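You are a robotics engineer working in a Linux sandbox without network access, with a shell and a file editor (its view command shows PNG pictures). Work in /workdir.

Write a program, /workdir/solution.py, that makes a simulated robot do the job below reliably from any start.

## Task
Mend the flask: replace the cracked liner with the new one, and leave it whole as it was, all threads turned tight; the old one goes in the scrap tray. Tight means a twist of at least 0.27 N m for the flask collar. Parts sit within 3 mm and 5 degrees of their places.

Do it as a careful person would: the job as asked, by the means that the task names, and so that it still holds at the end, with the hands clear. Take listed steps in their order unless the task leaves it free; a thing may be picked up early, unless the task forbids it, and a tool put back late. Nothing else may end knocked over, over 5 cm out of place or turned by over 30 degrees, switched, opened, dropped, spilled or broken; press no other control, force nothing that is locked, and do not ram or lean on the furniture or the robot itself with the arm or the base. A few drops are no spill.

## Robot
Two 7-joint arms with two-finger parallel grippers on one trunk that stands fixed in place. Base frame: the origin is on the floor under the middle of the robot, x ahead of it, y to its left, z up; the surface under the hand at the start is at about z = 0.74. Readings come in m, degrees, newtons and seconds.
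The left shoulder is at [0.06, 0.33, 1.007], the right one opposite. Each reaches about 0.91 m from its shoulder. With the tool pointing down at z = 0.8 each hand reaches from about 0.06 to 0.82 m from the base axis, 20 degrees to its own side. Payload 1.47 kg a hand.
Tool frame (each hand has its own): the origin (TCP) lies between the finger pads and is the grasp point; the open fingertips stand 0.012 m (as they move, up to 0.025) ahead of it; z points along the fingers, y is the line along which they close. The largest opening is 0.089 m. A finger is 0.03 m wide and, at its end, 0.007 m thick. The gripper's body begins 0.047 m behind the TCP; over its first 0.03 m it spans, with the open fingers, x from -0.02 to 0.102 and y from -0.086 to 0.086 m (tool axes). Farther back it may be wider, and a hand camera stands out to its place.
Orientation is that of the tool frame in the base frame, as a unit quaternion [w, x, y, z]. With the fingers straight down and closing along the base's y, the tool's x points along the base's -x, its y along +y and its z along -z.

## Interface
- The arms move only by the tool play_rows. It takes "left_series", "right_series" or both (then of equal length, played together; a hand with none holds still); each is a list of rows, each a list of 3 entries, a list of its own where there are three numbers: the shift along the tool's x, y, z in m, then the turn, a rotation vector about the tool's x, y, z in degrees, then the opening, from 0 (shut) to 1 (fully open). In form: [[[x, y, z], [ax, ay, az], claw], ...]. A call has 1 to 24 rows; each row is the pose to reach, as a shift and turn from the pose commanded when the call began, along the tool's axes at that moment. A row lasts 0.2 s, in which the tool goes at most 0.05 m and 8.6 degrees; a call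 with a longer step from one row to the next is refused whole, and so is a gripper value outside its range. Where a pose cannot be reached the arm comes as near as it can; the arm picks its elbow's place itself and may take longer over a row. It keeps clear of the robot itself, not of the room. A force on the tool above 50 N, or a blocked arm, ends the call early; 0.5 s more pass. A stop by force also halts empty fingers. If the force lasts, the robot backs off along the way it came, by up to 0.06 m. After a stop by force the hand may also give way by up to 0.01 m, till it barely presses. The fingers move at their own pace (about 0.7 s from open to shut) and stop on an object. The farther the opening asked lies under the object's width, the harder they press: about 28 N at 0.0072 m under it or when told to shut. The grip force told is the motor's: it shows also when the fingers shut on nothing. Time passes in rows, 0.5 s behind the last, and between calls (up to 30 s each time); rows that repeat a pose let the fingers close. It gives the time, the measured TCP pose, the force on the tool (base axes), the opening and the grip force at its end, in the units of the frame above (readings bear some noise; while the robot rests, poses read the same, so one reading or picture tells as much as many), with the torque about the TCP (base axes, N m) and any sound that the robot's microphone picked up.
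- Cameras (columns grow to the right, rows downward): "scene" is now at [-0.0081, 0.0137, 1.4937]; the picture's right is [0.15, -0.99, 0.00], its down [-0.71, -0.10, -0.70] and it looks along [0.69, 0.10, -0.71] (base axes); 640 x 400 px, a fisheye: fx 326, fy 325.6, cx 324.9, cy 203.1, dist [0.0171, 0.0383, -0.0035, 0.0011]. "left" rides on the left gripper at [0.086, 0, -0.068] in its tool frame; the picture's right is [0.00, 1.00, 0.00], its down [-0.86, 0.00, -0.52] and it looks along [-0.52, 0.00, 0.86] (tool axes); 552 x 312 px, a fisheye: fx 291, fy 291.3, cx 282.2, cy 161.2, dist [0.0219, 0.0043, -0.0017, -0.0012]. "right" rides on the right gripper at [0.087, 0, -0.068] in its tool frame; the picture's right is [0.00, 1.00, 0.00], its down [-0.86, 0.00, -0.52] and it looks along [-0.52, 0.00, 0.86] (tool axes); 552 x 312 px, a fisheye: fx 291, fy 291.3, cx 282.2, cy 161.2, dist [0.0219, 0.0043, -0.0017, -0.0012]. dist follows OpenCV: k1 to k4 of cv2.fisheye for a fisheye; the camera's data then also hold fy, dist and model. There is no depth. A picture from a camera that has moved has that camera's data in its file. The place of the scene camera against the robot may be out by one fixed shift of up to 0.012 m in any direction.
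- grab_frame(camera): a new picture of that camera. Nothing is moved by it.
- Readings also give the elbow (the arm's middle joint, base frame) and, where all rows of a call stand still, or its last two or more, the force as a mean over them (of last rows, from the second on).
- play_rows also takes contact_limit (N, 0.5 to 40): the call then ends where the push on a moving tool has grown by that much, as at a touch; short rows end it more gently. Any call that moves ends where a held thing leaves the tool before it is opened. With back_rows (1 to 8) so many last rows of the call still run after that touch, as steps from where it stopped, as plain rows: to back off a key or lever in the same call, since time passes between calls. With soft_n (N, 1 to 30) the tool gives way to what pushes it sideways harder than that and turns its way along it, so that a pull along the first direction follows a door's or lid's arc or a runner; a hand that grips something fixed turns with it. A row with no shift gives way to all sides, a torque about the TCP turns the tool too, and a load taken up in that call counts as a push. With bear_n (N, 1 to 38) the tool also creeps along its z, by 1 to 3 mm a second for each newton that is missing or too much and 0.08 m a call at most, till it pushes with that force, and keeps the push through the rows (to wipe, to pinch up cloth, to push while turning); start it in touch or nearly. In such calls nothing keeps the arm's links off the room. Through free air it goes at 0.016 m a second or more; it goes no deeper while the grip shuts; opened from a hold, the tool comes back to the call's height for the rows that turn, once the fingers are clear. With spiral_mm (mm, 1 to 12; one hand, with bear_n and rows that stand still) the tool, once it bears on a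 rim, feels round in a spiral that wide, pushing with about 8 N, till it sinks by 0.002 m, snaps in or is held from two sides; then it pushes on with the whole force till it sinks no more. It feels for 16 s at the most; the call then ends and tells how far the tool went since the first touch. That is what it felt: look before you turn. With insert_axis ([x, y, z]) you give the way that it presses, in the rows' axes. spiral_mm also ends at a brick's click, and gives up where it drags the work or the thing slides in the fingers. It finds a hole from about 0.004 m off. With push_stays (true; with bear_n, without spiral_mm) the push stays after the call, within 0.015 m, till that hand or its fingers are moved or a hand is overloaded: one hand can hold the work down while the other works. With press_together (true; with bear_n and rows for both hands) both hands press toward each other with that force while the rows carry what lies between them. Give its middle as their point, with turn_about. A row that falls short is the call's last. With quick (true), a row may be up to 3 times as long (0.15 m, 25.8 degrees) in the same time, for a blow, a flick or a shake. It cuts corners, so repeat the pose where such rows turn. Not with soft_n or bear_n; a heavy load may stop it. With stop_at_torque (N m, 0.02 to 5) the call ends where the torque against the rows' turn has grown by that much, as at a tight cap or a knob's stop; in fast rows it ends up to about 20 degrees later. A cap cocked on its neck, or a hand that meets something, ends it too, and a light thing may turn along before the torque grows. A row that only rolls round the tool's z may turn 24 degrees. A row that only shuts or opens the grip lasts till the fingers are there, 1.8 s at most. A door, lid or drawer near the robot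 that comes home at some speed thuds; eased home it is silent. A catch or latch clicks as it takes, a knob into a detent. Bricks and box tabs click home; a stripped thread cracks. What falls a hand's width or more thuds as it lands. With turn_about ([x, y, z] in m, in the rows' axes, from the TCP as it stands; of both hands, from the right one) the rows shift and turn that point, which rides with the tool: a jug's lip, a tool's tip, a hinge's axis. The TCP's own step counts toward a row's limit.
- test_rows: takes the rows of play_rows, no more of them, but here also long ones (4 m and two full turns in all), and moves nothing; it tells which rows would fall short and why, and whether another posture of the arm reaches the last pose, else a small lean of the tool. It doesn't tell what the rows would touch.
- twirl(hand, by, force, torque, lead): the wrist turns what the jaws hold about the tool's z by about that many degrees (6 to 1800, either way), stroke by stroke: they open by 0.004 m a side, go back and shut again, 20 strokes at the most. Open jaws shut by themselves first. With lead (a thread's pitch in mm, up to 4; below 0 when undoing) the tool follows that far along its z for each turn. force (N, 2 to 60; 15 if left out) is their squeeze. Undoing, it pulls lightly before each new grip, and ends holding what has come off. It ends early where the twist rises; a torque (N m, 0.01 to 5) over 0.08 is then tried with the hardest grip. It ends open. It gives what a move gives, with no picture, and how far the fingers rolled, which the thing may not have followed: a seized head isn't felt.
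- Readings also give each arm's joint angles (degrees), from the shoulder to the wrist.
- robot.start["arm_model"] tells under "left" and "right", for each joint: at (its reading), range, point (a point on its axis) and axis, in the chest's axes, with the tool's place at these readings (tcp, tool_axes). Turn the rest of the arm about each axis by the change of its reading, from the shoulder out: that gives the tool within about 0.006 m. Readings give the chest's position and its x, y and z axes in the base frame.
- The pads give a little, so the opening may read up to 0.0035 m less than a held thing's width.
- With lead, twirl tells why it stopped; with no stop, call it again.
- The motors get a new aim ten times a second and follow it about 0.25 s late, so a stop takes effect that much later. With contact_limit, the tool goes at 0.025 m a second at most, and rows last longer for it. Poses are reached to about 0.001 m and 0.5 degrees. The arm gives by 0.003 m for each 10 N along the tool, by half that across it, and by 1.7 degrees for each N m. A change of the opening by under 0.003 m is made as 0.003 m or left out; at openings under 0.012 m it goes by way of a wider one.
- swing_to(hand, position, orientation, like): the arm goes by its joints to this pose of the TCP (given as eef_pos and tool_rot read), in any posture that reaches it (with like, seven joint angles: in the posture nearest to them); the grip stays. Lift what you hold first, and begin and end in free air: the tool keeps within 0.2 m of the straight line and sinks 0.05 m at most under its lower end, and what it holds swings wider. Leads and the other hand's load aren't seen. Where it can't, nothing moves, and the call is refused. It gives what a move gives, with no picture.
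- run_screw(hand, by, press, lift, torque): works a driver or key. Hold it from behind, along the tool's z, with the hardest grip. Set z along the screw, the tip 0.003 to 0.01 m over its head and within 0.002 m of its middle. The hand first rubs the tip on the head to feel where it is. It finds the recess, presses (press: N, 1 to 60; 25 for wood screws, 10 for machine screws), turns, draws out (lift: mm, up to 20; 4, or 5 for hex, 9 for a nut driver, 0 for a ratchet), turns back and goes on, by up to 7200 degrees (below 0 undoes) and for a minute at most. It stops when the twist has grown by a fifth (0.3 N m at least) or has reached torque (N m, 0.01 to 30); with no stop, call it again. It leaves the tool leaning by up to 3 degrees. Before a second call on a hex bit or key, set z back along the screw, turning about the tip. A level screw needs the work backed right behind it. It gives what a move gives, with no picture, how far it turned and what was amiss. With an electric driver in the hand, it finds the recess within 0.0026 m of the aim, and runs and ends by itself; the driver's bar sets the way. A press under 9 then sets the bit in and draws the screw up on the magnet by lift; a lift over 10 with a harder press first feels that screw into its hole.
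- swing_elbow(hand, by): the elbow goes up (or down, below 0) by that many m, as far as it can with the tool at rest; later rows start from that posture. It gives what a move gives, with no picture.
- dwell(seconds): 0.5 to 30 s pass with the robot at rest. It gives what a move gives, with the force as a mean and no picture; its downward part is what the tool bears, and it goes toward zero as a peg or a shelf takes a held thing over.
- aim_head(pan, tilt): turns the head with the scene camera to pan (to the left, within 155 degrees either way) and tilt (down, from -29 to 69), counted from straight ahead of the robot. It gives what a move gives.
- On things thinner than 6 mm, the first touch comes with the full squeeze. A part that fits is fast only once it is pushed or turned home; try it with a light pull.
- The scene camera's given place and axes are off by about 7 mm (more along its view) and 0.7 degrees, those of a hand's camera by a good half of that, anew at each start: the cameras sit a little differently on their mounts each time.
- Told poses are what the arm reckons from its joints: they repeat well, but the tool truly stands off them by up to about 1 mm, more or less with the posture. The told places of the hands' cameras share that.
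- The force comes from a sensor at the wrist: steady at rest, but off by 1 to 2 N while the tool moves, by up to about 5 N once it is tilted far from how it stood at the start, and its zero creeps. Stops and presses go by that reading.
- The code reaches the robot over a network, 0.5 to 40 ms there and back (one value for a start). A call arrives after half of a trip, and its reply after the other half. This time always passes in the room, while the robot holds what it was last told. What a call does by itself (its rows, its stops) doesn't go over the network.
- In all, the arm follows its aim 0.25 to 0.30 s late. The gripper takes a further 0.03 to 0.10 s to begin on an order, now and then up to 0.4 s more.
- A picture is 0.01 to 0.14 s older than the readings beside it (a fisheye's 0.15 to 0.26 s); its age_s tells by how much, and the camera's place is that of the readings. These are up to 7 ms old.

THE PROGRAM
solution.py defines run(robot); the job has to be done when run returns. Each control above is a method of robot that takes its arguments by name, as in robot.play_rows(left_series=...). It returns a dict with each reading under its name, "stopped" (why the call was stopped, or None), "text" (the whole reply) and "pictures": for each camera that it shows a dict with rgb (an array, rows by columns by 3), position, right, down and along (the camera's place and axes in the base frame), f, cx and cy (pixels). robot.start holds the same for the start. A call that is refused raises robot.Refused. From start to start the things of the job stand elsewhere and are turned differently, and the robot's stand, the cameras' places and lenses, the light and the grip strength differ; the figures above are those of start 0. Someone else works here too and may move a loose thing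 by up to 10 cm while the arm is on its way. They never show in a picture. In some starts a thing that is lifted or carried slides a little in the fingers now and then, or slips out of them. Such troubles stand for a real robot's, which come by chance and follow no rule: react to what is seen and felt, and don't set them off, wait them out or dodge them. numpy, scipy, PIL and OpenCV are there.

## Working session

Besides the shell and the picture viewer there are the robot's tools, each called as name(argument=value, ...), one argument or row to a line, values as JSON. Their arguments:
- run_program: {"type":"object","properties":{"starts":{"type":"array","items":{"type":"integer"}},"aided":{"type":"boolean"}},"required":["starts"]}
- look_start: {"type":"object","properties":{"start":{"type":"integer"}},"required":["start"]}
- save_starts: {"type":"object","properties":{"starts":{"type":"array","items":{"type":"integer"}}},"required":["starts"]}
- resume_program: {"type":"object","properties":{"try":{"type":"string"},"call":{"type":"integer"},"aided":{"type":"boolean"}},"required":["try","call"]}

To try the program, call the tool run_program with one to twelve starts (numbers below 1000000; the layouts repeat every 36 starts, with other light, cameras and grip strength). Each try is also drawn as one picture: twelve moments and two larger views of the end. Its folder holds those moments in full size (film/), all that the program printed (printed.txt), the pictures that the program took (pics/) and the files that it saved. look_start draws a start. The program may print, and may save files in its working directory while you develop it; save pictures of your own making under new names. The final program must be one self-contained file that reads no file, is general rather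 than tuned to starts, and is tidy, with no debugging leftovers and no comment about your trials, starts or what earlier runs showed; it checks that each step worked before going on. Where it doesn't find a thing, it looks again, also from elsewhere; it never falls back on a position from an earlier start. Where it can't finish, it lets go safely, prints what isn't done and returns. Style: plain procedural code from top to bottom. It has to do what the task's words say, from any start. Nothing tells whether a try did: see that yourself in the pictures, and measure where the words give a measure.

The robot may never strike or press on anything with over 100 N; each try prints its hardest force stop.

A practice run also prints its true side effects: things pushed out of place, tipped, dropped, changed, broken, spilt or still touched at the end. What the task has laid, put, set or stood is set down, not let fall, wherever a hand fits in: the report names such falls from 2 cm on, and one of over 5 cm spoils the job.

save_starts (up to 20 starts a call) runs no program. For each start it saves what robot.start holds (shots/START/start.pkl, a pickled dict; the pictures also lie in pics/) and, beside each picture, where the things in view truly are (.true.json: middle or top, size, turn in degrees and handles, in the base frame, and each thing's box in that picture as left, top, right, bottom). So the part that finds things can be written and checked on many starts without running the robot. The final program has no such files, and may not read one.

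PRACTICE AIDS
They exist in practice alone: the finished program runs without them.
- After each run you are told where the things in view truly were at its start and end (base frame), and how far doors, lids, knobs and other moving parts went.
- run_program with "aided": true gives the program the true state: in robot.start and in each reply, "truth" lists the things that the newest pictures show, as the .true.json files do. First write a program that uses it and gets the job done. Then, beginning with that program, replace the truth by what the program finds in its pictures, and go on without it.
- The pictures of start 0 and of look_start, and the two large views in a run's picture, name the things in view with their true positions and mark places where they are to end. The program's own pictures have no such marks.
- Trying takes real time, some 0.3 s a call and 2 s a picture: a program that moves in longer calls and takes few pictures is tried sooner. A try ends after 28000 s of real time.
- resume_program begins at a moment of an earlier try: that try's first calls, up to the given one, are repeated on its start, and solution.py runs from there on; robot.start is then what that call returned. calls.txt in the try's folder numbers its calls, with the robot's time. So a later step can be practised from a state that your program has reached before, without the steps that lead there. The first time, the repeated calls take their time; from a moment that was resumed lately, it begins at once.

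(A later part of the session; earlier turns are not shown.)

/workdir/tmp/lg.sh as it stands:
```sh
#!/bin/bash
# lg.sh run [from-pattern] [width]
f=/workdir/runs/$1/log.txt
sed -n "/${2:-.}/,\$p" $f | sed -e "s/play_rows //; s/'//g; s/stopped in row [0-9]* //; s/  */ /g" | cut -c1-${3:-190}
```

```bash
cd /workdir; tmp/lg.sh 049_start16 "== EXP" 175 | grep -v -E "touch \[|see_standing|== stand"
```

```text
 421 #219 == EXP cup None 0 70 0.85 1
 438 #232 took cup 0.0564 [ 5. -10. -4. 167. -2. 23. -119.] [-0.2, 0.0, 0.6]
 463 #248 free v30 cup 1 [0.6375 0.6939 0.7674] elev 2 brg 107 score 0.78 w 83 true [0.636, 0.694, 0.768] 91
 488 #262 free v33 cup 3 [0.6365 0.6933 0.7679] elev -1 brg 104 score 0.96 w 216 true [0.636, 0.694, 0.768] 91
 506 #268 took cup 0.0561 [-21. 52. -10. 74. -15. 51. -92.] [-0.3, 0.2, 0.5]
 518 #276 [move, set_down] [the left forearm leant on something, up to 54 N, hardest press of base, trunk or arm so far: 54 N, stops so far: 1, (left hand): the arm was blocke
 522 #277 [move, set_down] [the left forearm leant on something, up to 6 N, hardest press of base, trunk or arm so far: 54 N, stops so far: 1, (left hand): TOUCH] L [0.455, 0.
 524 #278 [grip, release, set_down] [hardest press of base, trunk or arm so far: 54 N, stops so far: 1] L [0.455, 0.6031, 0.7722] w 0.0807 R [0.4271, 0.1498, 0.8202]
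 526 #278 set_down [0.455 0.6031 0.7722] [-80. 54. 46. 151. 10. -70. -41.]
 526 #279 [move, shift_by] [hardest press of base, trunk or arm so far: 54 N, stops so far: 1] L [0.4211, 0.5797, 0.8004] w 0.0807 R [0.4271, 0.1499, 0.8202]
 527 #279 !! recover cup None
 527 #280 [grip, recover] [hardest press of base, trunk or arm so far: 54 N, stops so far: 1] L [0.4209, 0.58, 0.8002] w 0.0807 R [0.4272, 0.1499, 0.8202]
 528 #281 [move, rise_to, recover] [hardest press of base, trunk or arm so far: 54 N, stops so far: 1] L [0.4194, 0.5796, 1.05] w 0.0807 R [0.4271, 0.1499, 0.8202]
 532 #282 [grip, seek, recover] [hardest press of base, trunk or arm so far: 54 N, stops so far: 1] L [0.4194, 0.5796, 1.0501] w 0.0888 R [0.4271, 0.1499, 0.8202]
 533 #283 [move, rise_to, look_down] [hardest press of base, trunk or arm so far: 54 N, stops so far: 1] L [0.4191, 0.5796, 1.0791] w 0.0888 R [0.4271, 0.1498, 0.8202]
 534 #284 swing_to [swing, look_down, seek] [hardest press of base, trunk or arm so far: 54 N, stops so far: 1] L [0.3865, 0.5797, 1.1299] w 0.0888 R [0.4271, 0.1499, 0.8202]
 536 #285 dwell [pause, look, look_down] [hardest press of base, trunk or arm so far: 54 N, stops so far: 1] L [0.3865, 0.5798, 1.1298] w 0.0888 R [0.4271, 0.1499, 0.8202]
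 537 #286 free v34 cup 1 [0.4629 0.6061 0.7714] elev -88 brg 102 score 0.92 w 97 true None None
 537 #287 swing_to [swing, go_to, close_looks] [hardest press of base, trunk or arm so far: 54 N, stops so far: 1] L [0.4633, 0.6063, 1.0298] w 0.0888 R [0.427, 0.1498, 0.8202
 547 #288 [move, go_to, close_looks] [hardest press of base, trunk or arm so far: 54 N, stops so far: 1] L [0.4625, 0.6058, 0.8858] w 0.0888 R [0.4271, 0.1498, 0.8202]
 549 #289 dwell [pause, look, close_looks] [hardest press of base, trunk or arm so far: 54 N, stops so far: 1] L [0.4625, 0.6057, 0.8856] w 0.0888 R [0.4271, 0.1498, 0.8202]
 550 #291 [move, go_to, close_looks] [hardest press of base, trunk or arm so far: 54 N, stops so far: 1] L [0.4628, 0.6059, 0.8856] w 0.0888 R [0.4271, 0.1499, 0.8202]
 552 #292 [move, go_to, close_looks] [hardest press of base, trunk or arm so far: 54 N, stops so far: 1] L [0.4629, 0.6063, 0.8857] w 0.0888 R [0.4271, 0.1499, 0.8202]
 554 #293 [move, go_to, close_looks] [hardest press of base, trunk or arm so far: 54 N, stops so far: 1] L [0.463, 0.6062, 0.8856] w 0.0888 R [0.4271, 0.1499, 0.8202]
 555 #294 dwell [pause, look, close_looks] [hardest press of base, trunk or arm so far: 54 N, stops so far: 1] L [0.463, 0.6062, 0.8856] w 0.0888 R [0.4271, 0.1499, 0.8202]
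 556 #296 [move, go_to, close_looks] [hardest press of base, trunk or arm so far: 54 N, stops so far: 1] L [0.4628, 0.6063, 0.8858] w 0.0888 R [0.4272, 0.1499, 0.8202]
 558 #297 [move, go_to, close_looks] [hardest press of base, trunk or arm so far: 54 N, stops so far: 1] L [0.4628, 0.6063, 0.8853] w 0.0888 R [0.4272, 0.1499, 0.8202]
 560 #298 [move, go_to, close_looks] [hardest press of base, trunk or arm so far: 54 N, stops so far: 1] L [0.4628, 0.6063, 0.8854] w 0.0888 R [0.4272, 0.1499, 0.8202]
 561 #299 dwell [pause, look, close_looks] [hardest press of base, trunk or arm so far: 54 N, stops so far: 1] L [0.4628, 0.6063, 0.8854] w 0.0888 R [0.4272, 0.1499, 0.8202]
 562 #300 free v37 cup 3 [0.4624 0.6071 0.7627] elev -90 brg 173 score 0.94 w 312 true None None
 562 #300 grip (array([0.458, 0.608, 0.768]), brg 170 lean -25 need 155, np.float64(0.05561818181818182))
 562 #301 [grip, set_right, recover] [hardest press of base, trunk or arm so far: 54 N, stops so far: 1] L [0.4628, 0.6063, 0.8854] w 0.0888 R [0.4272, 0.1499, 0.8202]
 567 #302 [move, rise_to, set_right] [hardest press of base, trunk or arm so far: 54 N, stops so far: 1] L [0.4625, 0.6057, 1.0297] w 0.0888 R [0.4271, 0.1499, 0.8202]
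 568 #303 swing_to [swing, set_right, recover] [hardest press of base, trunk or arm so far: 54 N, stops so far: 1] L [0.458, 0.6081, 1.0296] w 0.0888 R [0.4271, 0.1498, 0.8202
 570 #304 [grip, take, set_right] [hardest press of base, trunk or arm so far: 54 N, stops so far: 1] L [0.458, 0.608, 1.0295] w 0.0807 R [0.427, 0.1498, 0.8202]
 571 #305 [move, go_to, take] [hardest press of base, trunk or arm so far: 54 N, stops so far: 1] L [0.4583, 0.6079, 0.8171] w 0.0807 R [0.4271, 0.1499, 0.8202]
 573 #306 [move, take, set_right] [hardest press of base, trunk or arm so far: 54 N, stops so far: 1] L [0.4584, 0.6075, 0.7669] w 0.0807 R [0.4271, 0.1499, 0.8202]
 576 #307 [grip, take, set_right] [hardest press of base, trunk or arm so far: 54 N, stops so far: 1] L [0.4584, 0.6078, 0.7672] w 0.0552 R [0.4271, 0.1498, 0.8202]
 578 #307 took cup 0.0552 [-54. 20. 17. 135. 53. 16. 81.] [-0.2, 0.2, 0.6]
 578 #308 [move, shift_by, take] [hardest press of base, trunk or arm so far: 54 N, stops so far: 1] L [0.4583, 0.6076, 0.7797] w 0.0552 R [0.4271, 0.1498, 0.8202]
 580 #309 [move, shift_by, take] [hardest press of base, trunk or arm so far: 54 N, stops so far: 1] L [0.4584, 0.608, 0.7903] w 0.0552 R [0.4271, 0.1498, 0.8202]
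 581 #310 [move, rise_to, go_to] [hardest press of base, trunk or arm so far: 54 N, stops so far: 1] L [0.4576, 0.6078, 0.83] w 0.0552 R [0.4272, 0.1498, 0.8202]
 582 #311 [move, go_to, set_down] [hardest press of base, trunk or arm so far: 54 N, stops so far: 1] L [0.4609, 0.6073, 0.8297] w 0.0552 R [0.4271, 0.1499, 0.8202]
 585 #312 [move, go_to, set_down] [hardest press of base, trunk or arm so far: 54 N, stops so far: 1] L [0.4648, 0.606, 0.8307] w 0.0552 R [0.427, 0.1496, 0.8202]
 589 #313 [move, go_to, set_down] [hardest press of base, trunk or arm so far: 54 N, stops so far: 1] L [0.4652, 0.606, 0.8051] w 0.0552 R [0.427, 0.1497, 0.8202]
 590 #314 [move, set_down, set_right] [hardest press of base, trunk or arm so far: 54 N, stops so far: 1, (left hand): TOUCH] L [0.4651, 0.6068, 0.7754] w 0.0552 R [0.4271, 0.
 594 #315 [grip, release, set_down] [hardest press of base, trunk or arm so far: 54 N, stops so far: 1] L [0.4652, 0.6058, 0.7753] w 0.0804 R [0.4271, 0.1498, 0.8202]
 595 #315 set_down [0.4652 0.6058 0.7753] [ 12. 55. -49. 150. -13. -68. 44.]
 595 #316 [move, shift_by, set_right] [hardest press of base, trunk or arm so far: 54 N, stops so far: 1] L [0.4304, 0.5826, 0.8034] w 0.0804 R [0.4272, 0.1499, 0.8202]
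 597 #317 [grip, seek, recover] [hardest press of base, trunk or arm so far: 54 N, stops so far: 1] L [0.4305, 0.5826, 0.8034] w 0.0888 R [0.4272, 0.1499, 0.8202]
 598 #318 [move, rise_to, look_down] [hardest press of base, trunk or arm so far: 54 N, stops so far: 1] L [0.4307, 0.5828, 1.0793] w 0.0888 R [0.4272, 0.15, 0.8202]
 600 #319 swing_to [swing, look_down, seek] [hardest press of base, trunk or arm so far: 54 N, stops so far: 1] L [0.4281, 0.6076, 1.1294] w 0.0888 R [0.4272, 0.1498, 0.8202]
 605 #320 dwell [pause, look, look_down] [hardest press of base, trunk or arm so far: 54 N, stops so far: 1] L [0.4281, 0.6078, 1.1297] w 0.0888 R [0.4272, 0.1498, 0.8202]
 606 #321 free v38 cup 1 [0.4562 0.6088 0.7709] elev -3 brg 34 score 0.89 w 52 true [0.455, 0.61, 0.768] 91
 606 #322 [move, go_to, close_looks] [hardest press of base, trunk or arm so far: 54 N, stops so far: 1] L [0.4565, 0.6093, 0.8868] w 0.0888 R [0.427, 0.1497, 0.8202]
 617 #323 [move, go_to, close_looks] [hardest press of base, trunk or arm so far: 54 N, stops so far: 1] L [0.4565, 0.6088, 0.885] w 0.0888 R [0.427, 0.1496, 0.8202]
 618 #324 dwell [pause, look, close_looks] [hardest press of base, trunk or arm so far: 54 N, stops so far: 1] L [0.4565, 0.6088, 0.8851] w 0.0888 R [0.427, 0.1496, 0.8202]
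 618 #326 [move, go_to, close_looks] [hardest press of base, trunk or arm so far: 54 N, stops so far: 1] L [0.4563, 0.6092, 0.8854] w 0.0888 R [0.427, 0.1496, 0.8202]
 621 #327 [move, go_to, close_looks] [hardest press of base, trunk or arm so far: 54 N, stops so far: 1] L [0.4564, 0.6083, 0.8853] w 0.0888 R [0.4271, 0.1497, 0.8202]
 623 #328 [move, go_to, close_looks] [hardest press of base, trunk or arm so far: 54 N, stops so far: 1] L [0.4566, 0.6086, 0.8857] w 0.0888 R [0.4271, 0.1497, 0.8202]
 624 #329 dwell [pause, look, close_looks] [hardest press of base, trunk or arm so far: 54 N, stops so far: 1] L [0.4566, 0.6086, 0.8856] w 0.0888 R [0.4271, 0.1497, 0.8202]
 625 #331 [move, go_to, close_looks] [hardest press of base, trunk or arm so far: 54 N, stops so far: 1] L [0.4561, 0.6091, 0.8858] w 0.0888 R [0.4271, 0.1497, 0.8202]
 627 #332 [move, go_to, close_looks] [hardest press of base, trunk or arm so far: 54 N, stops so far: 1] L [0.4564, 0.6089, 0.8857] w 0.0888 R [0.4271, 0.1497, 0.8202]
 629 #333 [move, go_to, close_looks] [hardest press of base, trunk or arm so far: 54 N, stops so far: 1] L [0.4561, 0.6088, 0.8855] w 0.0888 R [0.4271, 0.1497, 0.8202]
 630 #334 dwell [pause, look, close_looks] [hardest press of base, trunk or arm so far: 54 N, stops so far: 1] L [0.4561, 0.6088, 0.8856] w 0.0888 R [0.4271, 0.1497, 0.8202]
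 631 #335 free v41 cup 3 [0.4549 0.6091 0.7679] elev -1 brg 34 score 0.90 w 240 true [0.455, 0.61, 0.768] 91
 631 #335 grip (array([0.462, 0.614, 0.777]), brg 34 lean -25 need 66, np.float64(0.05561818181818182))
 631 #336 [grip, set_right, recover] [hardest press of base, trunk or arm so far: 54 N, stops so far: 1] L [0.4561, 0.6088, 0.8856] w 0.0888 R [0.4271, 0.1497, 0.8202]
 635 #337 [move, rise_to, set_right] [hardest press of base, trunk or arm so far: 54 N, stops so far: 1] L [0.4562, 0.6084, 1.0299] w 0.0888 R [0.4272, 0.1497, 0.8202]
 637 #338 swing_to [swing, set_right, recover] [hardest press of base, trunk or arm so far: 54 N, stops so far: 1] L [0.4622, 0.6138, 1.0302] w 0.0888 R [0.427, 0.1496, 0.8202
 640 #339 [grip, take, set_right] [hardest press of base, trunk or arm so far: 54 N, stops so far: 1] L [0.4618, 0.6135, 1.03] w 0.0807 R [0.427, 0.1496, 0.8202]
 641 #340 [move, go_to, take] [hardest press of base, trunk or arm so far: 54 N, stops so far: 1] L [0.4614, 0.6137, 0.8267] w 0.0807 R [0.4271, 0.1497, 0.8202]
 643 #341 [move, take, set_right] [hardest press of base, trunk or arm so far: 54 N, stops so far: 1] L [0.4619, 0.6138, 0.7768] w 0.0807 R [0.4272, 0.1497, 0.8202]
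 646 #342 [grip, take, set_right] [hardest press of base, trunk or arm so far: 54 N, stops so far: 1] L [0.4619, 0.6138, 0.7768] w 0.0555 R [0.4271, 0.1496, 0.8202]
 648 #342 took cup 0.0555 [-33. 38. -2. 94. 1. 73. -2.] [-0.1, 0.2, 0.3]
 648 #343 [move, shift_by, take] [hardest press of base, trunk or arm so far: 54 N, stops so far: 1] L [0.462, 0.6136, 0.7887] w 0.0555 R [0.4271, 0.1496, 0.8202]
 650 #344 [move, shift_by, take] [hardest press of base, trunk or arm so far: 54 N, stops so far: 1] L [0.4617, 0.6137, 0.7989] w 0.0555 R [0.4271, 0.1496, 0.8202]
 651 #345 [move, rise_to, go_to] [hardest press of base, trunk or arm so far: 54 N, stops so far: 1] L [0.4615, 0.6139, 0.8372] w 0.0555 R [0.4272, 0.1497, 0.8202]
 652 #346 [move, go_to, set_down] [hardest press of base, trunk or arm so far: 54 N, stops so far: 1] L [0.4615, 0.6035, 0.8378] w 0.0555 R [0.4271, 0.1497, 0.8202]
 655 #347 [move, go_to, set_down] [hardest press of base, trunk or arm so far: 54 N, stops so far: 1] L [0.4613, 0.6033, 0.8075] w 0.0555 R [0.4271, 0.1497, 0.8202]
 656 #348 [move, set_down, set_right] [hardest press of base, trunk or arm so far: 54 N, stops so far: 1, (left hand): TOUCH] L [0.4623, 0.6041, 0.777] w 0.0555 R [0.4271, 0.1
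 660 #349 [grip, release, set_down] [hardest press of base, trunk or arm so far: 54 N, stops so far: 1] L [0.4623, 0.6041, 0.777] w 0.0804 R [0.4271, 0.1496, 0.8202]
 661 #349 set_down [0.4623 0.6041 0.777 ] [-38. 38. 4. 152. 1. -64. -3.]
 661 #350 [move, shift_by, set_right] [hardest press of base, trunk or arm so far: 54 N, stops so far: 1] L [0.4281, 0.5805, 0.8061] w 0.0804 R [0.4272, 0.1497, 0.8202]
 663 #351 [grip, seek, recover] [hardest press of base, trunk or arm so far: 54 N, stops so far: 1] L [0.4283, 0.5804, 0.8061] w 0.0885 R [0.4272, 0.1497, 0.8202]
 664 #352 [move, rise_to, look_down] [hardest press of base, trunk or arm so far: 54 N, stops so far: 1] L [0.429, 0.5809, 1.0794] w 0.0885 R [0.4272, 0.1498, 0.8202]
 666 #353 swing_to [swing, look_down, seek] [hardest press of base, trunk or arm so far: 54 N, stops so far: 1] L [0.4282, 0.6079, 1.1296] w 0.0885 R [0.427, 0.1496, 0.8202]
 668 #354 dwell [pause, look, look_down] [hardest press of base, trunk or arm so far: 54 N, stops so far: 1] L [0.4282, 0.6079, 1.1295] w 0.0885 R [0.427, 0.1496, 0.8202]
 669 #355 free v42 cup 1 [0.4683 0.6068 0.767 ] elev -89 brg -95 score 0.96 w 74 true [0.467, 0.608, 0.763] 0
 669 #356 [move, go_to, close_looks] [hardest press of base, trunk or arm so far: 54 N, stops so far: 1] L [0.4678, 0.6074, 0.8862] w 0.0885 R [0.4271, 0.1497, 0.8202]
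 682 #357 [move, go_to, close_looks] [hardest press of base, trunk or arm so far: 54 N, stops so far: 1] L [0.4678, 0.6073, 0.886] w 0.0885 R [0.4271, 0.1496, 0.8202]
 682 #358 dwell [pause, look, close_looks] [hardest press of base, trunk or arm so far: 54 N, stops so far: 1] L [0.4678, 0.6073, 0.8861] w 0.0885 R [0.4271, 0.1496, 0.8202]
 683 #360 [move, go_to, close_looks] [hardest press of base, trunk or arm so far: 54 N, stops so far: 1] L [0.468, 0.6067, 0.8855] w 0.0885 R [0.4271, 0.1497, 0.8202]
 686 #361 [move, go_to, close_looks] [hardest press of base, trunk or arm so far: 54 N, stops so far: 1] L [0.4678, 0.6069, 0.8854] w 0.0885 R [0.4271, 0.1497, 0.8202]
 688 #362 [move, go_to, close_looks] [hardest press of base, trunk or arm so far: 54 N, stops so far: 1] L [0.4679, 0.6068, 0.8854] w 0.0885 R [0.4271, 0.1497, 0.8202]
 689 #363 dwell [pause, look, close_looks] [hardest press of base, trunk or arm so far: 54 N, stops so far: 1] L [0.4679, 0.6068, 0.8854] w 0.0885 R [0.4271, 0.1497, 0.8202]
 690 #365 [move, go_to, close_looks] [hardest press of base, trunk or arm so far: 54 N, stops so far: 1] L [0.468, 0.6067, 0.8858] w 0.0885 R [0.4271, 0.1497, 0.8202]
 692 #366 [move, go_to, close_looks] [hardest press of base, trunk or arm so far: 54 N, stops so far: 1] L [0.4682, 0.6069, 0.886] w 0.0885 R [0.4271, 0.1497, 0.8202]
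< truncated lines 100-319 >
..., trunk or arm so far: 57 N, stops so far: 2] L [0.3299, 0.7376, 0.7868] w 0.0828 R [0.4267, 0.1496, 0.8199]
 1106 #584 took collar 0.0828 [-60. 30. -1. 106. 12. 62. 24.] [-0.2, 0.3, 0.2]
 1106 #585 [move, shift_by, take] [hardest press of base, trunk or arm so far: 57 N, stops so far: 2] L [0.3298, 0.7373, 0.7986] w 0.0828 R [0.4267, 0.1496, 0.8199]
 1108 #586 [move, shift_by, take] [hardest press of base, trunk or arm so far: 57 N, stops so far: 2] L [0.3297, 0.7375, 0.8085] w 0.0828 R [0.4267, 0.1496, 0.8199]
 1109 #587 [move, rise_to, go_to] [hardest press of base, trunk or arm so far: 57 N, stops so far: 2] L [0.3296, 0.7374, 0.9925] w 0.0828 R [0.4267, 0.1496, 0.8199]
 1112 #588 [move, go_to, set_down] [hardest press of base, trunk or arm so far: 57 N, stops so far: 2] L [0.3653, 0.6977, 0.9917] w 0.0828 R [0.4269, 0.1497, 0.8199]
 1113 #589 [move, go_to, set_down] [hardest press of base, trunk or arm so far: 57 N, stops so far: 2] L [0.4009, 0.6576, 0.9793] w 0.0828 R [0.4269, 0.1497, 0.8199]
 1115 #590 [move, go_to, set_down] [hardest press of base, trunk or arm so far: 57 N, stops so far: 2] L [0.4366, 0.6174, 0.9197] w 0.0828 R [0.4265, 0.1495, 0.8199]
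 1116 #591 [move, go_to, set_down] [hardest press of base, trunk or arm so far: 57 N, stops so far: 2] L [0.4399, 0.6218, 0.8414] w 0.0828 R [0.4265, 0.1493, 0.8199]
 1118 #592 [move, set_down] [hardest press of base, trunk or arm so far: 57 N, stops so far: 2, (left hand): TOUCH] L [0.4397, 0.6219, 0.8403] w 0.0831 R [0.4267, 0.1496, 0.81
 1119 #593 [move, set_down] [hardest press of base, trunk or arm so far: 57 N, stops so far: 2, (left hand): TOUCH] L [0.4398, 0.6221, 0.8401] w 0.0831 R [0.4267, 0.1496, 0.81
 1120 #593 !! FAILED Stuck(something is in the way of the collar)
 1120 #594 [grip, release, run] [hardest press of base, trunk or arm so far: 57 N, stops so far: 2] L [0.4398, 0.6221, 0.8401] w 0.0888 R [0.4267, 0.1496, 0.8199]
 1121 #594 == EXP seal None 0 80 0.83 0
 1121 #595 [grip, locate, fetch] [hardest press of base, trunk or arm so far: 57 N, stops so far: 2] L [0.4398, 0.6221, 0.8401] w 0.06 R [0.4267, 0.1496, 0.8199]
 1122 #596 [move, rise_to, go_to] [hardest press of base, trunk or arm so far: 57 N, stops so far: 2] L [0.4343, 0.6202, 1.0299] w 0.06 R [0.4268, 0.1496, 0.8199]
 1124 #597 swing_to [swing, go_to, locate] [hardest press of base, trunk or arm so far: 57 N, stops so far: 2] L [0.3813, 0.5344, 1.0308] w 0.06 R [0.4268, 0.1496, 0.8199]
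 1128 #598 [move, go_to, locate] [hardest press of base, trunk or arm so far: 57 N, stops so far: 2] L [0.3806, 0.5353, 0.929] w 0.06 R [0.4267, 0.1495, 0.8199]
 1130 #601 [move, go_to, locate] [hardest press of base, trunk or arm so far: 57 N, stops so far: 2] L [0.381, 0.5339, 0.8286] w 0.06 R [0.4267, 0.1495, 0.8199]
 1133 #604 [grip, take, take_standing] [hardest press of base, trunk or arm so far: 57 N, stops so far: 2] L [0.3809, 0.534, 0.829] w 0.0228 R [0.4267, 0.1495, 0.8199]
 1134 #605 [move, go_to, take] [hardest press of base, trunk or arm so far: 57 N, stops so far: 2] L [0.3939, 0.543, 0.819] w 0.0228 R [0.4267, 0.1495, 0.8199]
 1135 #606 [move, go_to, take] [hardest press of base, trunk or arm so far: 57 N, stops so far: 2] L [0.3936, 0.5427, 0.8188] w 0.0228 R [0.4267, 0.1495, 0.8199]
 1136 #607 [move, take, take_standing] [hardest press of base, trunk or arm so far: 57 N, stops so far: 2] L [0.3939, 0.543, 0.7691] w 0.0228 R [0.4267, 0.1495, 0.8199]
 1139 #608 [grip, take, take_standing] [hardest press of base, trunk or arm so far: 57 N, stops so far: 2] L [0.3938, 0.5431, 0.769] w 0.0123 R [0.4267, 0.1495, 0.8199]
 1140 #608 took seal 0.0123 [-29. 9. -3. 144. 1. 26. -91.] [-0.5, 0.0, 0.3]
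 1140 #609 [move, shift_by, take] [hardest press of base, trunk or arm so far: 57 N, stops so far: 2] L [0.3937, 0.5429, 0.7815] w 0.0123 R [0.4267, 0.1496, 0.8199]
 1142 #610 [move, shift_by, take] [hardest press of base, trunk or arm so far: 57 N, stops so far: 2] L [0.3935, 0.5429, 0.7909] w 0.0123 R [0.4267, 0.1496, 0.8199]
 1143 #611 [move, rise_to, go_to] [hardest press of base, trunk or arm so far: 57 N, stops so far: 2] L [0.3939, 0.542, 0.8587] w 0.0123 R [0.4267, 0.1496, 0.8199]
 1144 #612 [move, go_to, run] [hardest press of base, trunk or arm so far: 57 N, stops so far: 2] L [0.4281, 0.5918, 0.8589] w 0.0123 R [0.4267, 0.1496, 0.8199]
 1150 #613 [move, go_to, run] [hardest press of base, trunk or arm so far: 57 N, stops so far: 2] L [0.428, 0.5916, 0.8307] w 0.0123 R [0.4267, 0.1496, 0.8199]
 1151 #614 [grip, release, run] [hardest press of base, trunk or arm so far: 57 N, stops so far: 2] L [0.4279, 0.5919, 0.8297] w 0.0225 R [0.4267, 0.1496, 0.8199]
 1153 #615 dwell [pause, run, run] [hardest press of base, trunk or arm so far: 57 N, stops so far: 2] L [0.428, 0.5918, 0.8297] w 0.0225 R [0.4267, 0.1496, 0.8199]
 1154 #615 !! recover seal None
 1154 #616 [grip, recover] [hardest press of base, trunk or arm so far: 57 N, stops so far: 2] L [0.428, 0.5918, 0.8297] w 0.0225 R [0.4267, 0.1496, 0.8199]
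 1154 #617 [move, rise_to, recover] [hardest press of base, trunk or arm so far: 57 N, stops so far: 2] L [0.4279, 0.592, 1.0502] w 0.0225 R [0.4268, 0.1496, 0.8199]
 1157 #618 [grip, seek, recover] [hardest press of base, trunk or arm so far: 57 N, stops so far: 2] L [0.4283, 0.5916, 1.0502] w 0.0888 R [0.4269, 0.1496, 0.8199]
 1159 #619 [move, rise_to, look_down] [hardest press of base, trunk or arm so far: 57 N, stops so far: 2] L [0.4278, 0.5921, 1.0805] w 0.0888 R [0.4265, 0.1495, 0.8199]
 1159 #620 swing_to [swing, look_down, seek] [hardest press of base, trunk or arm so far: 57 N, stops so far: 2] L [0.3879, 0.5919, 1.13] w 0.0888 R [0.4269, 0.1497, 0.8199]
 1163 #621 dwell [pause, look, look_down] [hardest press of base, trunk or arm so far: 57 N, stops so far: 2] L [0.3881, 0.5919, 1.1301] w 0.0888 R [0.4269, 0.1496, 0.8199]
 1164 #622 free v72 seal 1 [0.4604 0.3847 0.767 ] elev -1 brg -170 score 0.81 w 57 true [0.393, 0.537, 1.121] 31
 1164 #623 swing_to [swing, go_to, close_looks] [hardest press of base, trunk or arm so far: 57 N, stops so far: 2] L [0.4603, 0.3839, 1.0298] w 0.0888 R [0.4266, 0.1495, 0.81
 1171 #624 [move, go_to, close_looks] [hardest press of base, trunk or arm so far: 57 N, stops so far: 2] L [0.4607, 0.3845, 0.9589] w 0.0888 R [0.4266, 0.1496, 0.8199]
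 1173 #625 dwell [pause, look, close_looks] [hardest press of base, trunk or arm so far: 57 N, stops so far: 2] L [0.4607, 0.3845, 0.9594] w 0.0888 R [0.4266, 0.1496, 0.8199]
 1174 #627 [move, go_to, close_looks] [hardest press of base, trunk or arm so far: 57 N, stops so far: 2] L [0.4607, 0.3848, 0.9593] w 0.0888 R [0.4267, 0.1496, 0.8199]
 1176 #628 [move, go_to, close_looks] [hardest press of base, trunk or arm so far: 57 N, stops so far: 2] L [0.4605, 0.3849, 0.9589] w 0.0888 R [0.4267, 0.1496, 0.8199]
 1178 #629 [move, go_to, close_looks] [hardest press of base, trunk or arm so far: 57 N, stops so far: 2] L [0.4603, 0.3846, 0.8998] w 0.0888 R [0.4267, 0.1495, 0.8199]
 1179 #630 dwell [pause, look, close_looks] [hardest press of base, trunk or arm so far: 57 N, stops so far: 2] L [0.4602, 0.3849, 0.9001] w 0.0888 R [0.4267, 0.1496, 0.8199]
 1180 #632 [move, rise_to, go_to] [hardest press of base, trunk or arm so far: 57 N, stops so far: 2] L [0.4601, 0.3853, 0.9591] w 0.0888 R [0.4268, 0.1496, 0.8199]
 1182 #633 [move, go_to, close_looks] [hardest press of base, trunk or arm so far: 57 N, stops so far: 2] L [0.4602, 0.3846, 0.9588] w 0.0888 R [0.4268, 0.1496, 0.8199]
 1184 #634 [move, go_to, close_looks] [hardest press of base, trunk or arm so far: 57 N, stops so far: 2] L [0.46, 0.3851, 0.9591] w 0.0888 R [0.4268, 0.1496, 0.8199]
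 1186 #635 [move, go_to, close_looks] [hardest press of base, trunk or arm so far: 57 N, stops so far: 2] L [0.4601, 0.3851, 0.9591] w 0.0888 R [0.4268, 0.1496, 0.8199]
 1187 #636 dwell [pause, look, close_looks] [hardest press of base, trunk or arm so far: 57 N, stops so far: 2] L [0.4601, 0.3851, 0.9591] w 0.0888 R [0.4268, 0.1496, 0.8199]
 1188 #637 free v75 seal 3 [0.4623 0.3995 0.7594] elev -1 brg -161 score 0.39 w -9 true [0.503, 0.418, 0.949] 0
 1188 #637 free v75 seal 1 [0.5905 0.5167 0.7489] elev 73 brg 165 score 0.58 w 28 true [0.503, 0.418, 0.949] 0
 1188 #638 [move, rise_to, go_to] [hardest press of base, trunk or arm so far: 57 N, stops so far: 2] L [0.4606, 0.3849, 1.0304] w 0.0888 R [0.4268, 0.1496, 0.8199]
 1196 #639 swing_to [swing, go_to, close_looks] [hardest press of base, trunk or arm so far: 57 N, stops so far: 2] L [0.5907, 0.5171, 1.0295] w 0.0888 R [0.4267, 0.1496, 0.81
 1201 #640 [move, go_to, close_looks] [hardest press of base, trunk or arm so far: 57 N, stops so far: 2] L [0.5903, 0.5167, 0.9007] w 0.0888 R [0.4267, 0.1495, 0.8199]
 1203 #641 dwell [pause, look, close_looks] [hardest press of base, trunk or arm so far: 57 N, stops so far: 2] L [0.5902, 0.5167, 0.9006] w 0.0888 R [0.4267, 0.1496, 0.8199]
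 1204 #643 [move, go_to, close_looks] [hardest press of base, trunk or arm so far: 57 N, stops so far: 2] L [0.5909, 0.5169, 0.9002] w 0.0888 R [0.4267, 0.1496, 0.8199]
 1206 #644 [move, go_to, close_looks] [hardest press of base, trunk or arm so far: 57 N, stops so far: 2] L [0.5906, 0.5166, 0.9] w 0.0885 R [0.4268, 0.1496, 0.8199]
 1209 #645 [move, go_to, close_looks] [hardest press of base, trunk or arm so far: 57 N, stops so far: 2] L [0.5905, 0.5167, 0.8734] w 0.0888 R [0.4268, 0.1496, 0.8199]
 1210 #646 dwell [pause, look, close_looks] [hardest press of base, trunk or arm so far: 57 N, stops so far: 2] L [0.5904, 0.5169, 0.8735] w 0.0888 R [0.4268, 0.1496, 0.8199]
 1211 #648 [move, go_to, close_looks] [hardest press of base, trunk or arm so far: 57 N, stops so far: 2] L [0.5906, 0.5172, 0.9003] w 0.0888 R [0.4268, 0.1496, 0.8199]
 1213 #649 [move, go_to, close_looks] [hardest press of base, trunk or arm so far: 57 N, stops so far: 2] L [0.5903, 0.5166, 0.8995] w 0.0885 R [0.4268, 0.1497, 0.8199]
 1215 #650 [move, go_to, close_looks] [hardest press of base, trunk or arm so far: 57 N, stops so far: 2] L [0.5904, 0.5166, 0.9007] w 0.0888 R [0.4268, 0.1496, 0.8199]
 1216 #651 dwell [pause, look, close_looks] [hardest press of base, trunk or arm so far: 57 N, stops so far: 2] L [0.5904, 0.5166, 0.9006] w 0.0888 R [0.4268, 0.1496, 0.8199]
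 1217 #652 free v78 seal 3 [0.5874 0.5157 0.7542] elev 74 brg 144 score 0.57 w 81 true [0.626, 0.557, 0.89] 0
 1217 #652 grip (array([0.595, 0.527, 0.778]), brg -61 lean 14 need -0, 0.0115)
 1217 #653 [grip, set_right, recover] [hardest press of base, trunk or arm so far: 57 N, stops so far: 2] L [0.5904, 0.5166, 0.9006] w 0.0888 R [0.4268, 0.1496, 0.8199]
 1221 #654 [move, rise_to, set_right] [hardest press of base, trunk or arm so far: 57 N, stops so far: 2] L [0.5907, 0.5166, 1.0293] w 0.0888 R [0.4268, 0.1496, 0.8199]
 1223 #655 swing_to [swing, set_right, recover] [hardest press of base, trunk or arm so far: 57 N, stops so far: 2] L [0.5952, 0.5267, 1.0297] w 0.0888 R [0.4267, 0.1495, 0.81
 1228 #656 [grip, take, set_right] [hardest press of base, trunk or arm so far: 57 N, stops so far: 2] L [0.5952, 0.5268, 1.0294] w 0.0225 R [0.4267, 0.1495, 0.8199]
 1229 #657 [move, go_to, take] [hardest press of base, trunk or arm so far: 57 N, stops so far: 2] L [0.5839, 0.5347, 0.8263] w 0.0225 R [0.4267, 0.1496, 0.8199]
 1232 #658 [move, go_to, take] [hardest press of base, trunk or arm so far: 57 N, stops so far: 2] L [0.5839, 0.5346, 0.8263] w 0.0225 R [0.4267, 0.1496, 0.8199]
 1233 #659 [move, take, set_right] [hardest press of base, trunk or arm so far: 57 N, stops so far: 2, (left hand): TOUCH] L [0.5925, 0.5295, 0.7942] w 0.0225 R [0.4266, 0.149
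 1236 #660 [grip, take, set_right] [hardest press of base, trunk or arm so far: 57 N, stops so far: 2] L [0.5911, 0.53, 0.7944] w 0.0225 R [0.4267, 0.1495, 0.8199]
 1237 #661 [move, take, set_right] [hardest press of base, trunk or arm so far: 57 N, stops so far: 2] L [0.584, 0.5351, 0.8263] w 0.0225 R [0.4267, 0.1496, 0.8199]
 1238 #662 [grip, seek, recover] [hardest press of base, trunk or arm so far: 57 N, stops so far: 2] L [0.5839, 0.5352, 0.8265] w 0.0888 R [0.4267, 0.1496, 0.8199]
 1240 #663 [move, rise_to, look_down] [hardest press of base, trunk or arm so far: 57 N, stops so far: 2] L [0.5836, 0.5346, 1.08] w 0.0888 R [0.4268, 0.1496, 0.8199]
 1242 #664 swing_to [swing, look_down, seek] [hardest press of base, trunk or arm so far: 57 N, stops so far: 2] L [0.5441, 0.5354, 1.1302] w 0.0888 R [0.4268, 0.1496, 0.8199]
 1243 #665 dwell [pause, look, look_down] [hardest press of base, trunk or arm so far: 57 N, stops so far: 2] L [0.5444, 0.5353, 1.1302] w 0.0888 R [0.4268, 0.1496, 0.8199]
 1244 #666 free v79 seal 1 [0.584 0.5172 0.7653] elev 90 brg -52 score 0.91 w 50 true [0.582, 0.517, 0.765] 30
 1244 #667 [move, go_to, close_looks] [hardest press of base, trunk or arm so far: 57 N, stops so far: 2] L [0.5643, 0.5259, 0.901] w 0.0888 R [0.4266, 0.1495, 0.8199]
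 1252 #668 [move, go_to, close_looks] [hardest press of base, trunk or arm so far: 57 N, stops so far: 2] L [0.5845, 0.5169, 0.9001] w 0.0888 R [0.4267, 0.1496, 0.8199]
 1254 #669 [move, go_to, close_looks] [hardest press of base, trunk or arm so far: 57 N, stops so far: 2] L [0.5844, 0.5172, 0.9002] w 0.0888 R [0.4267, 0.1496, 0.8199]
 1255 #670 dwell [pause, look, close_looks] [hardest press of base, trunk or arm so far: 57 N, stops so far: 2] L [0.5844, 0.5172, 0.9002] w 0.0888 R [0.4267, 0.1496, 0.8199]
 1256 #672 [move, go_to, close_looks] [hardest press of base, trunk or arm so far: 57 N, stops so far: 2] L [0.5843, 0.5172, 0.9006] w 0.0888 R [0.4267, 0.1496, 0.8199]
 1258 #673 [move, go_to, close_looks] [hardest press of base, trunk or arm so far: 57 N, stops so far: 2] L [0.5838, 0.5173, 0.8995] w 0.0888 R [0.4267, 0.1496, 0.8199]
 1260 #674 [move, go_to, close_looks] [hardest press of base, trunk or arm so far: 57 N, stops so far: 2] L [0.5839, 0.5172, 0.8999] w 0.0888 R [0.4267, 0.1496, 0.8199]
 1261 #675 dwell [pause, look, close_looks] [hardest press of base, trunk or arm so far: 57 N, stops so far: 2] L [0.5839, 0.5173, 0.8998] w 0.0888 R [0.4267, 0.1496, 0.8199]
 1262 #677 [move, go_to, close_looks] [hardest press of base, trunk or arm so far: 57 N, stops so far: 2] L [0.5846, 0.5178, 0.9008] w 0.0888 R [0.4268, 0.1496, 0.8199]
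 1264 #678 [move, go_to, close_looks] [hardest press of base, trunk or arm so far: 57 N, stops so far: 2] L [0.5844, 0.5169, 0.9003] w 0.0888 R [0.4268, 0.1497, 0.8199]
 1267 #679 [move, go_to, close_looks] [hardest press of base, trunk or arm so far: 57 N, stops so far: 2] L [0.5844, 0.5171, 0.9008] w 0.0888 R [0.4268, 0.1496, 0.8199]
 1268 #680 dwell [pause, look, close_looks] [hardest press of base, trunk or arm so far: 57 N, stops so far: 2] L [0.5844, 0.5171, 0.9007] w 0.0888 R [0.4268, 0.1496, 0.8199]
 1268 #681 free v82 seal 3 [0.5823 0.5165 0.753 ] elev 88 brg -91 score 0.70 w 114 true [0.582, 0.517, 0.765] 30
 1268 #681 recovered seal [0.5823 0.5165 0.589 ]
```

```bash
cd /workdir && cp tmp/hooks_base.py dev/hooks.py && cat build.sh && wc -l src/*.py && cat src/a_head.py src/b_parts.py
```

```text
#!/bin/bash
# build.sh dev|nosave|final [state file to resume from]
cd /workdir
cat src/[a-z]_*.py > solution.py
if [ "$1" != final ]; then
  { echo; [ "$1" = nosave ] && echo "SAVE = False" || echo "SAVE = True"
    if [ -n "$2" ]; then python3 -c "import zlib,base64;print('RESUME = %r' % base64.b64encode(zlib.compress(open('$2','rb').read())).decode())"; else echo "RESUME = None"; fi
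    echo "STOP = ${STOP:-0}"; echo "_HOOKS = r'''"; cat dev/hooks.py; echo "'''"; cat dev/shim.py; } >> solution.py
fi
python3 -c "import solution" && wc -l solution.py; rm -rf __pycache__
   26 src/a_head.py
   79 src/b_parts.py
  250 src/c_vision.py
  152 src/d_find.py
  135 src/e_move.py
  147 src/f_plan.py
  194 src/g_right.py
  189 src/h_left.py
  138 src/i_recover.py
  206 src/j_job.py
 1516 total
"""Mend the flask: swap its cracked liner for the new one.

The right hand holds the shell from the side at a clear work spot. The left hand takes the flask apart and builds it
up again. Parts are found by fitting their outlines, as bodies of revolution, to the edges in the pictures.
"""
from types import SimpleNamespace

import cv2
import numpy as np
from scipy import ndimage
from scipy.optimize import least_squares
from scipy.spatial.transform import Rotation

UP = np.array([0.0, 0.0, 1.0])
TABLE = 0.740
TRAY = (0.125, 0.06)                      # half its length and width
TRAY_FLOOR, TRAY_RIM = 0.744, 0.768
CELL = 0.004                              # of the map of the table
SHOULDER = {'left': np.array([0.06, 0.33, 1.007]), 'right': np.array([0.06, -0.33, 1.007])}
WIDE = 0.0889                             # the grippers' full opening
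SIDE_GRIP = TABLE + 0.080                 # the fingers pass between the handle's bars at this height
SIDE_POSTURE = [-28, 76, 60, 130, 153, 62, 125]   # right arm with its wrist housing turned up, off the table
DIP = 7                                   # the right hand dips by this much to keep its wrist over the tray's rim
LEAN = 30                                 # the left hand leans by this much to reach the liners
LOOKOUTS = [(0.42, 0.52), (0.66, 0.52), (0.66, 0.25), (0.42, 0.16), (0.78, 0.35), (0.62, 0.0), (0.42, -0.1)]

# Each part as it sits in the whole flask, in mm: the profile's corners (radius, height over the flask's foot,
# 1 for a crease that shows as an edge), further circles that show, and circles on which its colour shows.
PARTS = {
    'shell': dict(profile=[(43, 0, 1), (43, 5, 1), (40, 6, 1), (40, 122, 1), (38, 122.1, 1), (38, 136, 1)],
                  circles=[(35, 136)], colour='orange', skin=[(40, 40), (40, 105)]),
    'liner': dict(profile=[(26, 8, 0), (32.5, 20, 0), (32.5, 136, 1), (16.2, 162, 1), (16.1, 184.5, 0), (15, 186, 0)],
                  circles=[(12.4, 185.5)], colour=None, skin=[]),
    'seal': dict(profile=[(22.3, 158, 1), (22.3, 170, 1)],
                 circles=[(17.3, 158), (17.3, 170)], colour='cream', skin=[(20, 158), (20, 170)]),
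    'collar': dict(profile=[(41, 122, 1), (41, 140, 0), (39, 148, 0), (34, 160, 0), (25, 176, 1), (24, 176.1, 0),
                            (24, 194, 1)],
                   circles=[(17, 194)], colour='black', skin=[(30, 122), (36, 156), (20, 194)]),
    'stopper': dict(profile=[(10, 174, 1), (12.5, 194, 0), (19.4, 194.1, 1), (19.4, 209, 0), (17, 212, 0)],
                    circles=[], colour='red', skin=[(16, 194), (20, 203), (12, 212)]),
    'cup': dict(profile=[(28.3, 176, 1), (27.5, 220, 0), (25.5, 222, 0)],
                circles=[(25.5, 176)], colour='orange', skin=[(15, 176), (28, 200), (15, 222)]),
}
WHOLE = ['shell', 'collar', 'cup']

# How each part is handled. Lengths are in m, heights count from the flask's foot.
#   grip, beside: the grasp point's height and its distance from the part's axis (the seal is taken by its wall)
#   gape, width:  the opening before and after gripping
#   sure:         the match from which on a close look is believed
#   guide, play:  the parts on which it is centred, and how far off it still goes in
#   entry, rest:  how far over its place it first meets the flask, and how far the hand can lower it unforced
#   span, push:   the opening and the force (N) with which the fingertips press on its top
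#   lies, waists: the slopes (degrees) at which it comes to lie, and the heights at which it can then be gripped
HANDLING = {
    'cup': SimpleNamespace(grip=0.209, beside=0, gape=0.081, width=0.0558, sure=0.7, guide=['collar', 'stopper'],
                           play=0.0017, entry=0.037, rest=0, span=0, push=8, lies=[-1], waists=[0.203]),
    'stopper': SimpleNamespace(grip=0.2205, beside=0, gape=0.064, width=0.0392, sure=0.7, guide=['collar'],
                               play=0.002, entry=0.021, rest=0.007, span=0, push=30, lies=[0, 25], waists=[0.204]),
    'collar': SimpleNamespace(grip=0.202, beside=0, gape=0.073, width=0.048, sure=0.55, guide=['liner'],
                              play=0.0008, entry=0.066, rest=0.01, span=0.033, push=5, lies=[-17], waists=[0.14]),
    'seal': SimpleNamespace(grip=0.1872, beside=-0.015, gape=0.023, width=0.0115, sure=0.65, guide=['liner'],
                            play=0.0012, entry=0.03, rest=0.024, span=0.039, push=6, lies=[0], waists=[]),
    'liner': SimpleNamespace(grip=0.191, beside=0, gape=0.058, width=0.0329, sure=0.45, guide=['shell'],
                             play=0.003, entry=0.129, rest=0.002, span=0.022, push=5, lies=[0], waists=[0.1, 0.045]),
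}

# What is known at present: readings, where things are, what the hands hold.
now = SimpleNamespace()


class Stuck(Exception):
    """The job cannot go on."""


class Astray(Exception):
    """A thing has left the hand, or is not where it should be."""


def part_of(thing):
    return thing.split()[-1]


def ways(thing):
    return HANDLING[part_of(thing)]


def profile(thing):
    """The radii and heights of a thing's corners, in m."""
    return np.array(PARTS[part_of(thing)]['profile'])[:, :2].T / 1000


def extent(thing):
    """The radius of a thing and the heights of its foot and top over its origin."""
    radii, heights = profile(thing)
    return radii.max(), heights[0], heights[-1]


def mid_height(thing):
    return np.mean(extent(thing)[1:])


def within(thing, points, margin):
    """Which points, given in a thing's own frame, lie inside it or within margin of its side."""
    radii, heights = profile(thing)
    return np.hypot(points[..., 0], points[..., 1]) < np.interp(points[..., 2], heights, radii + margin, 0, 0)
```

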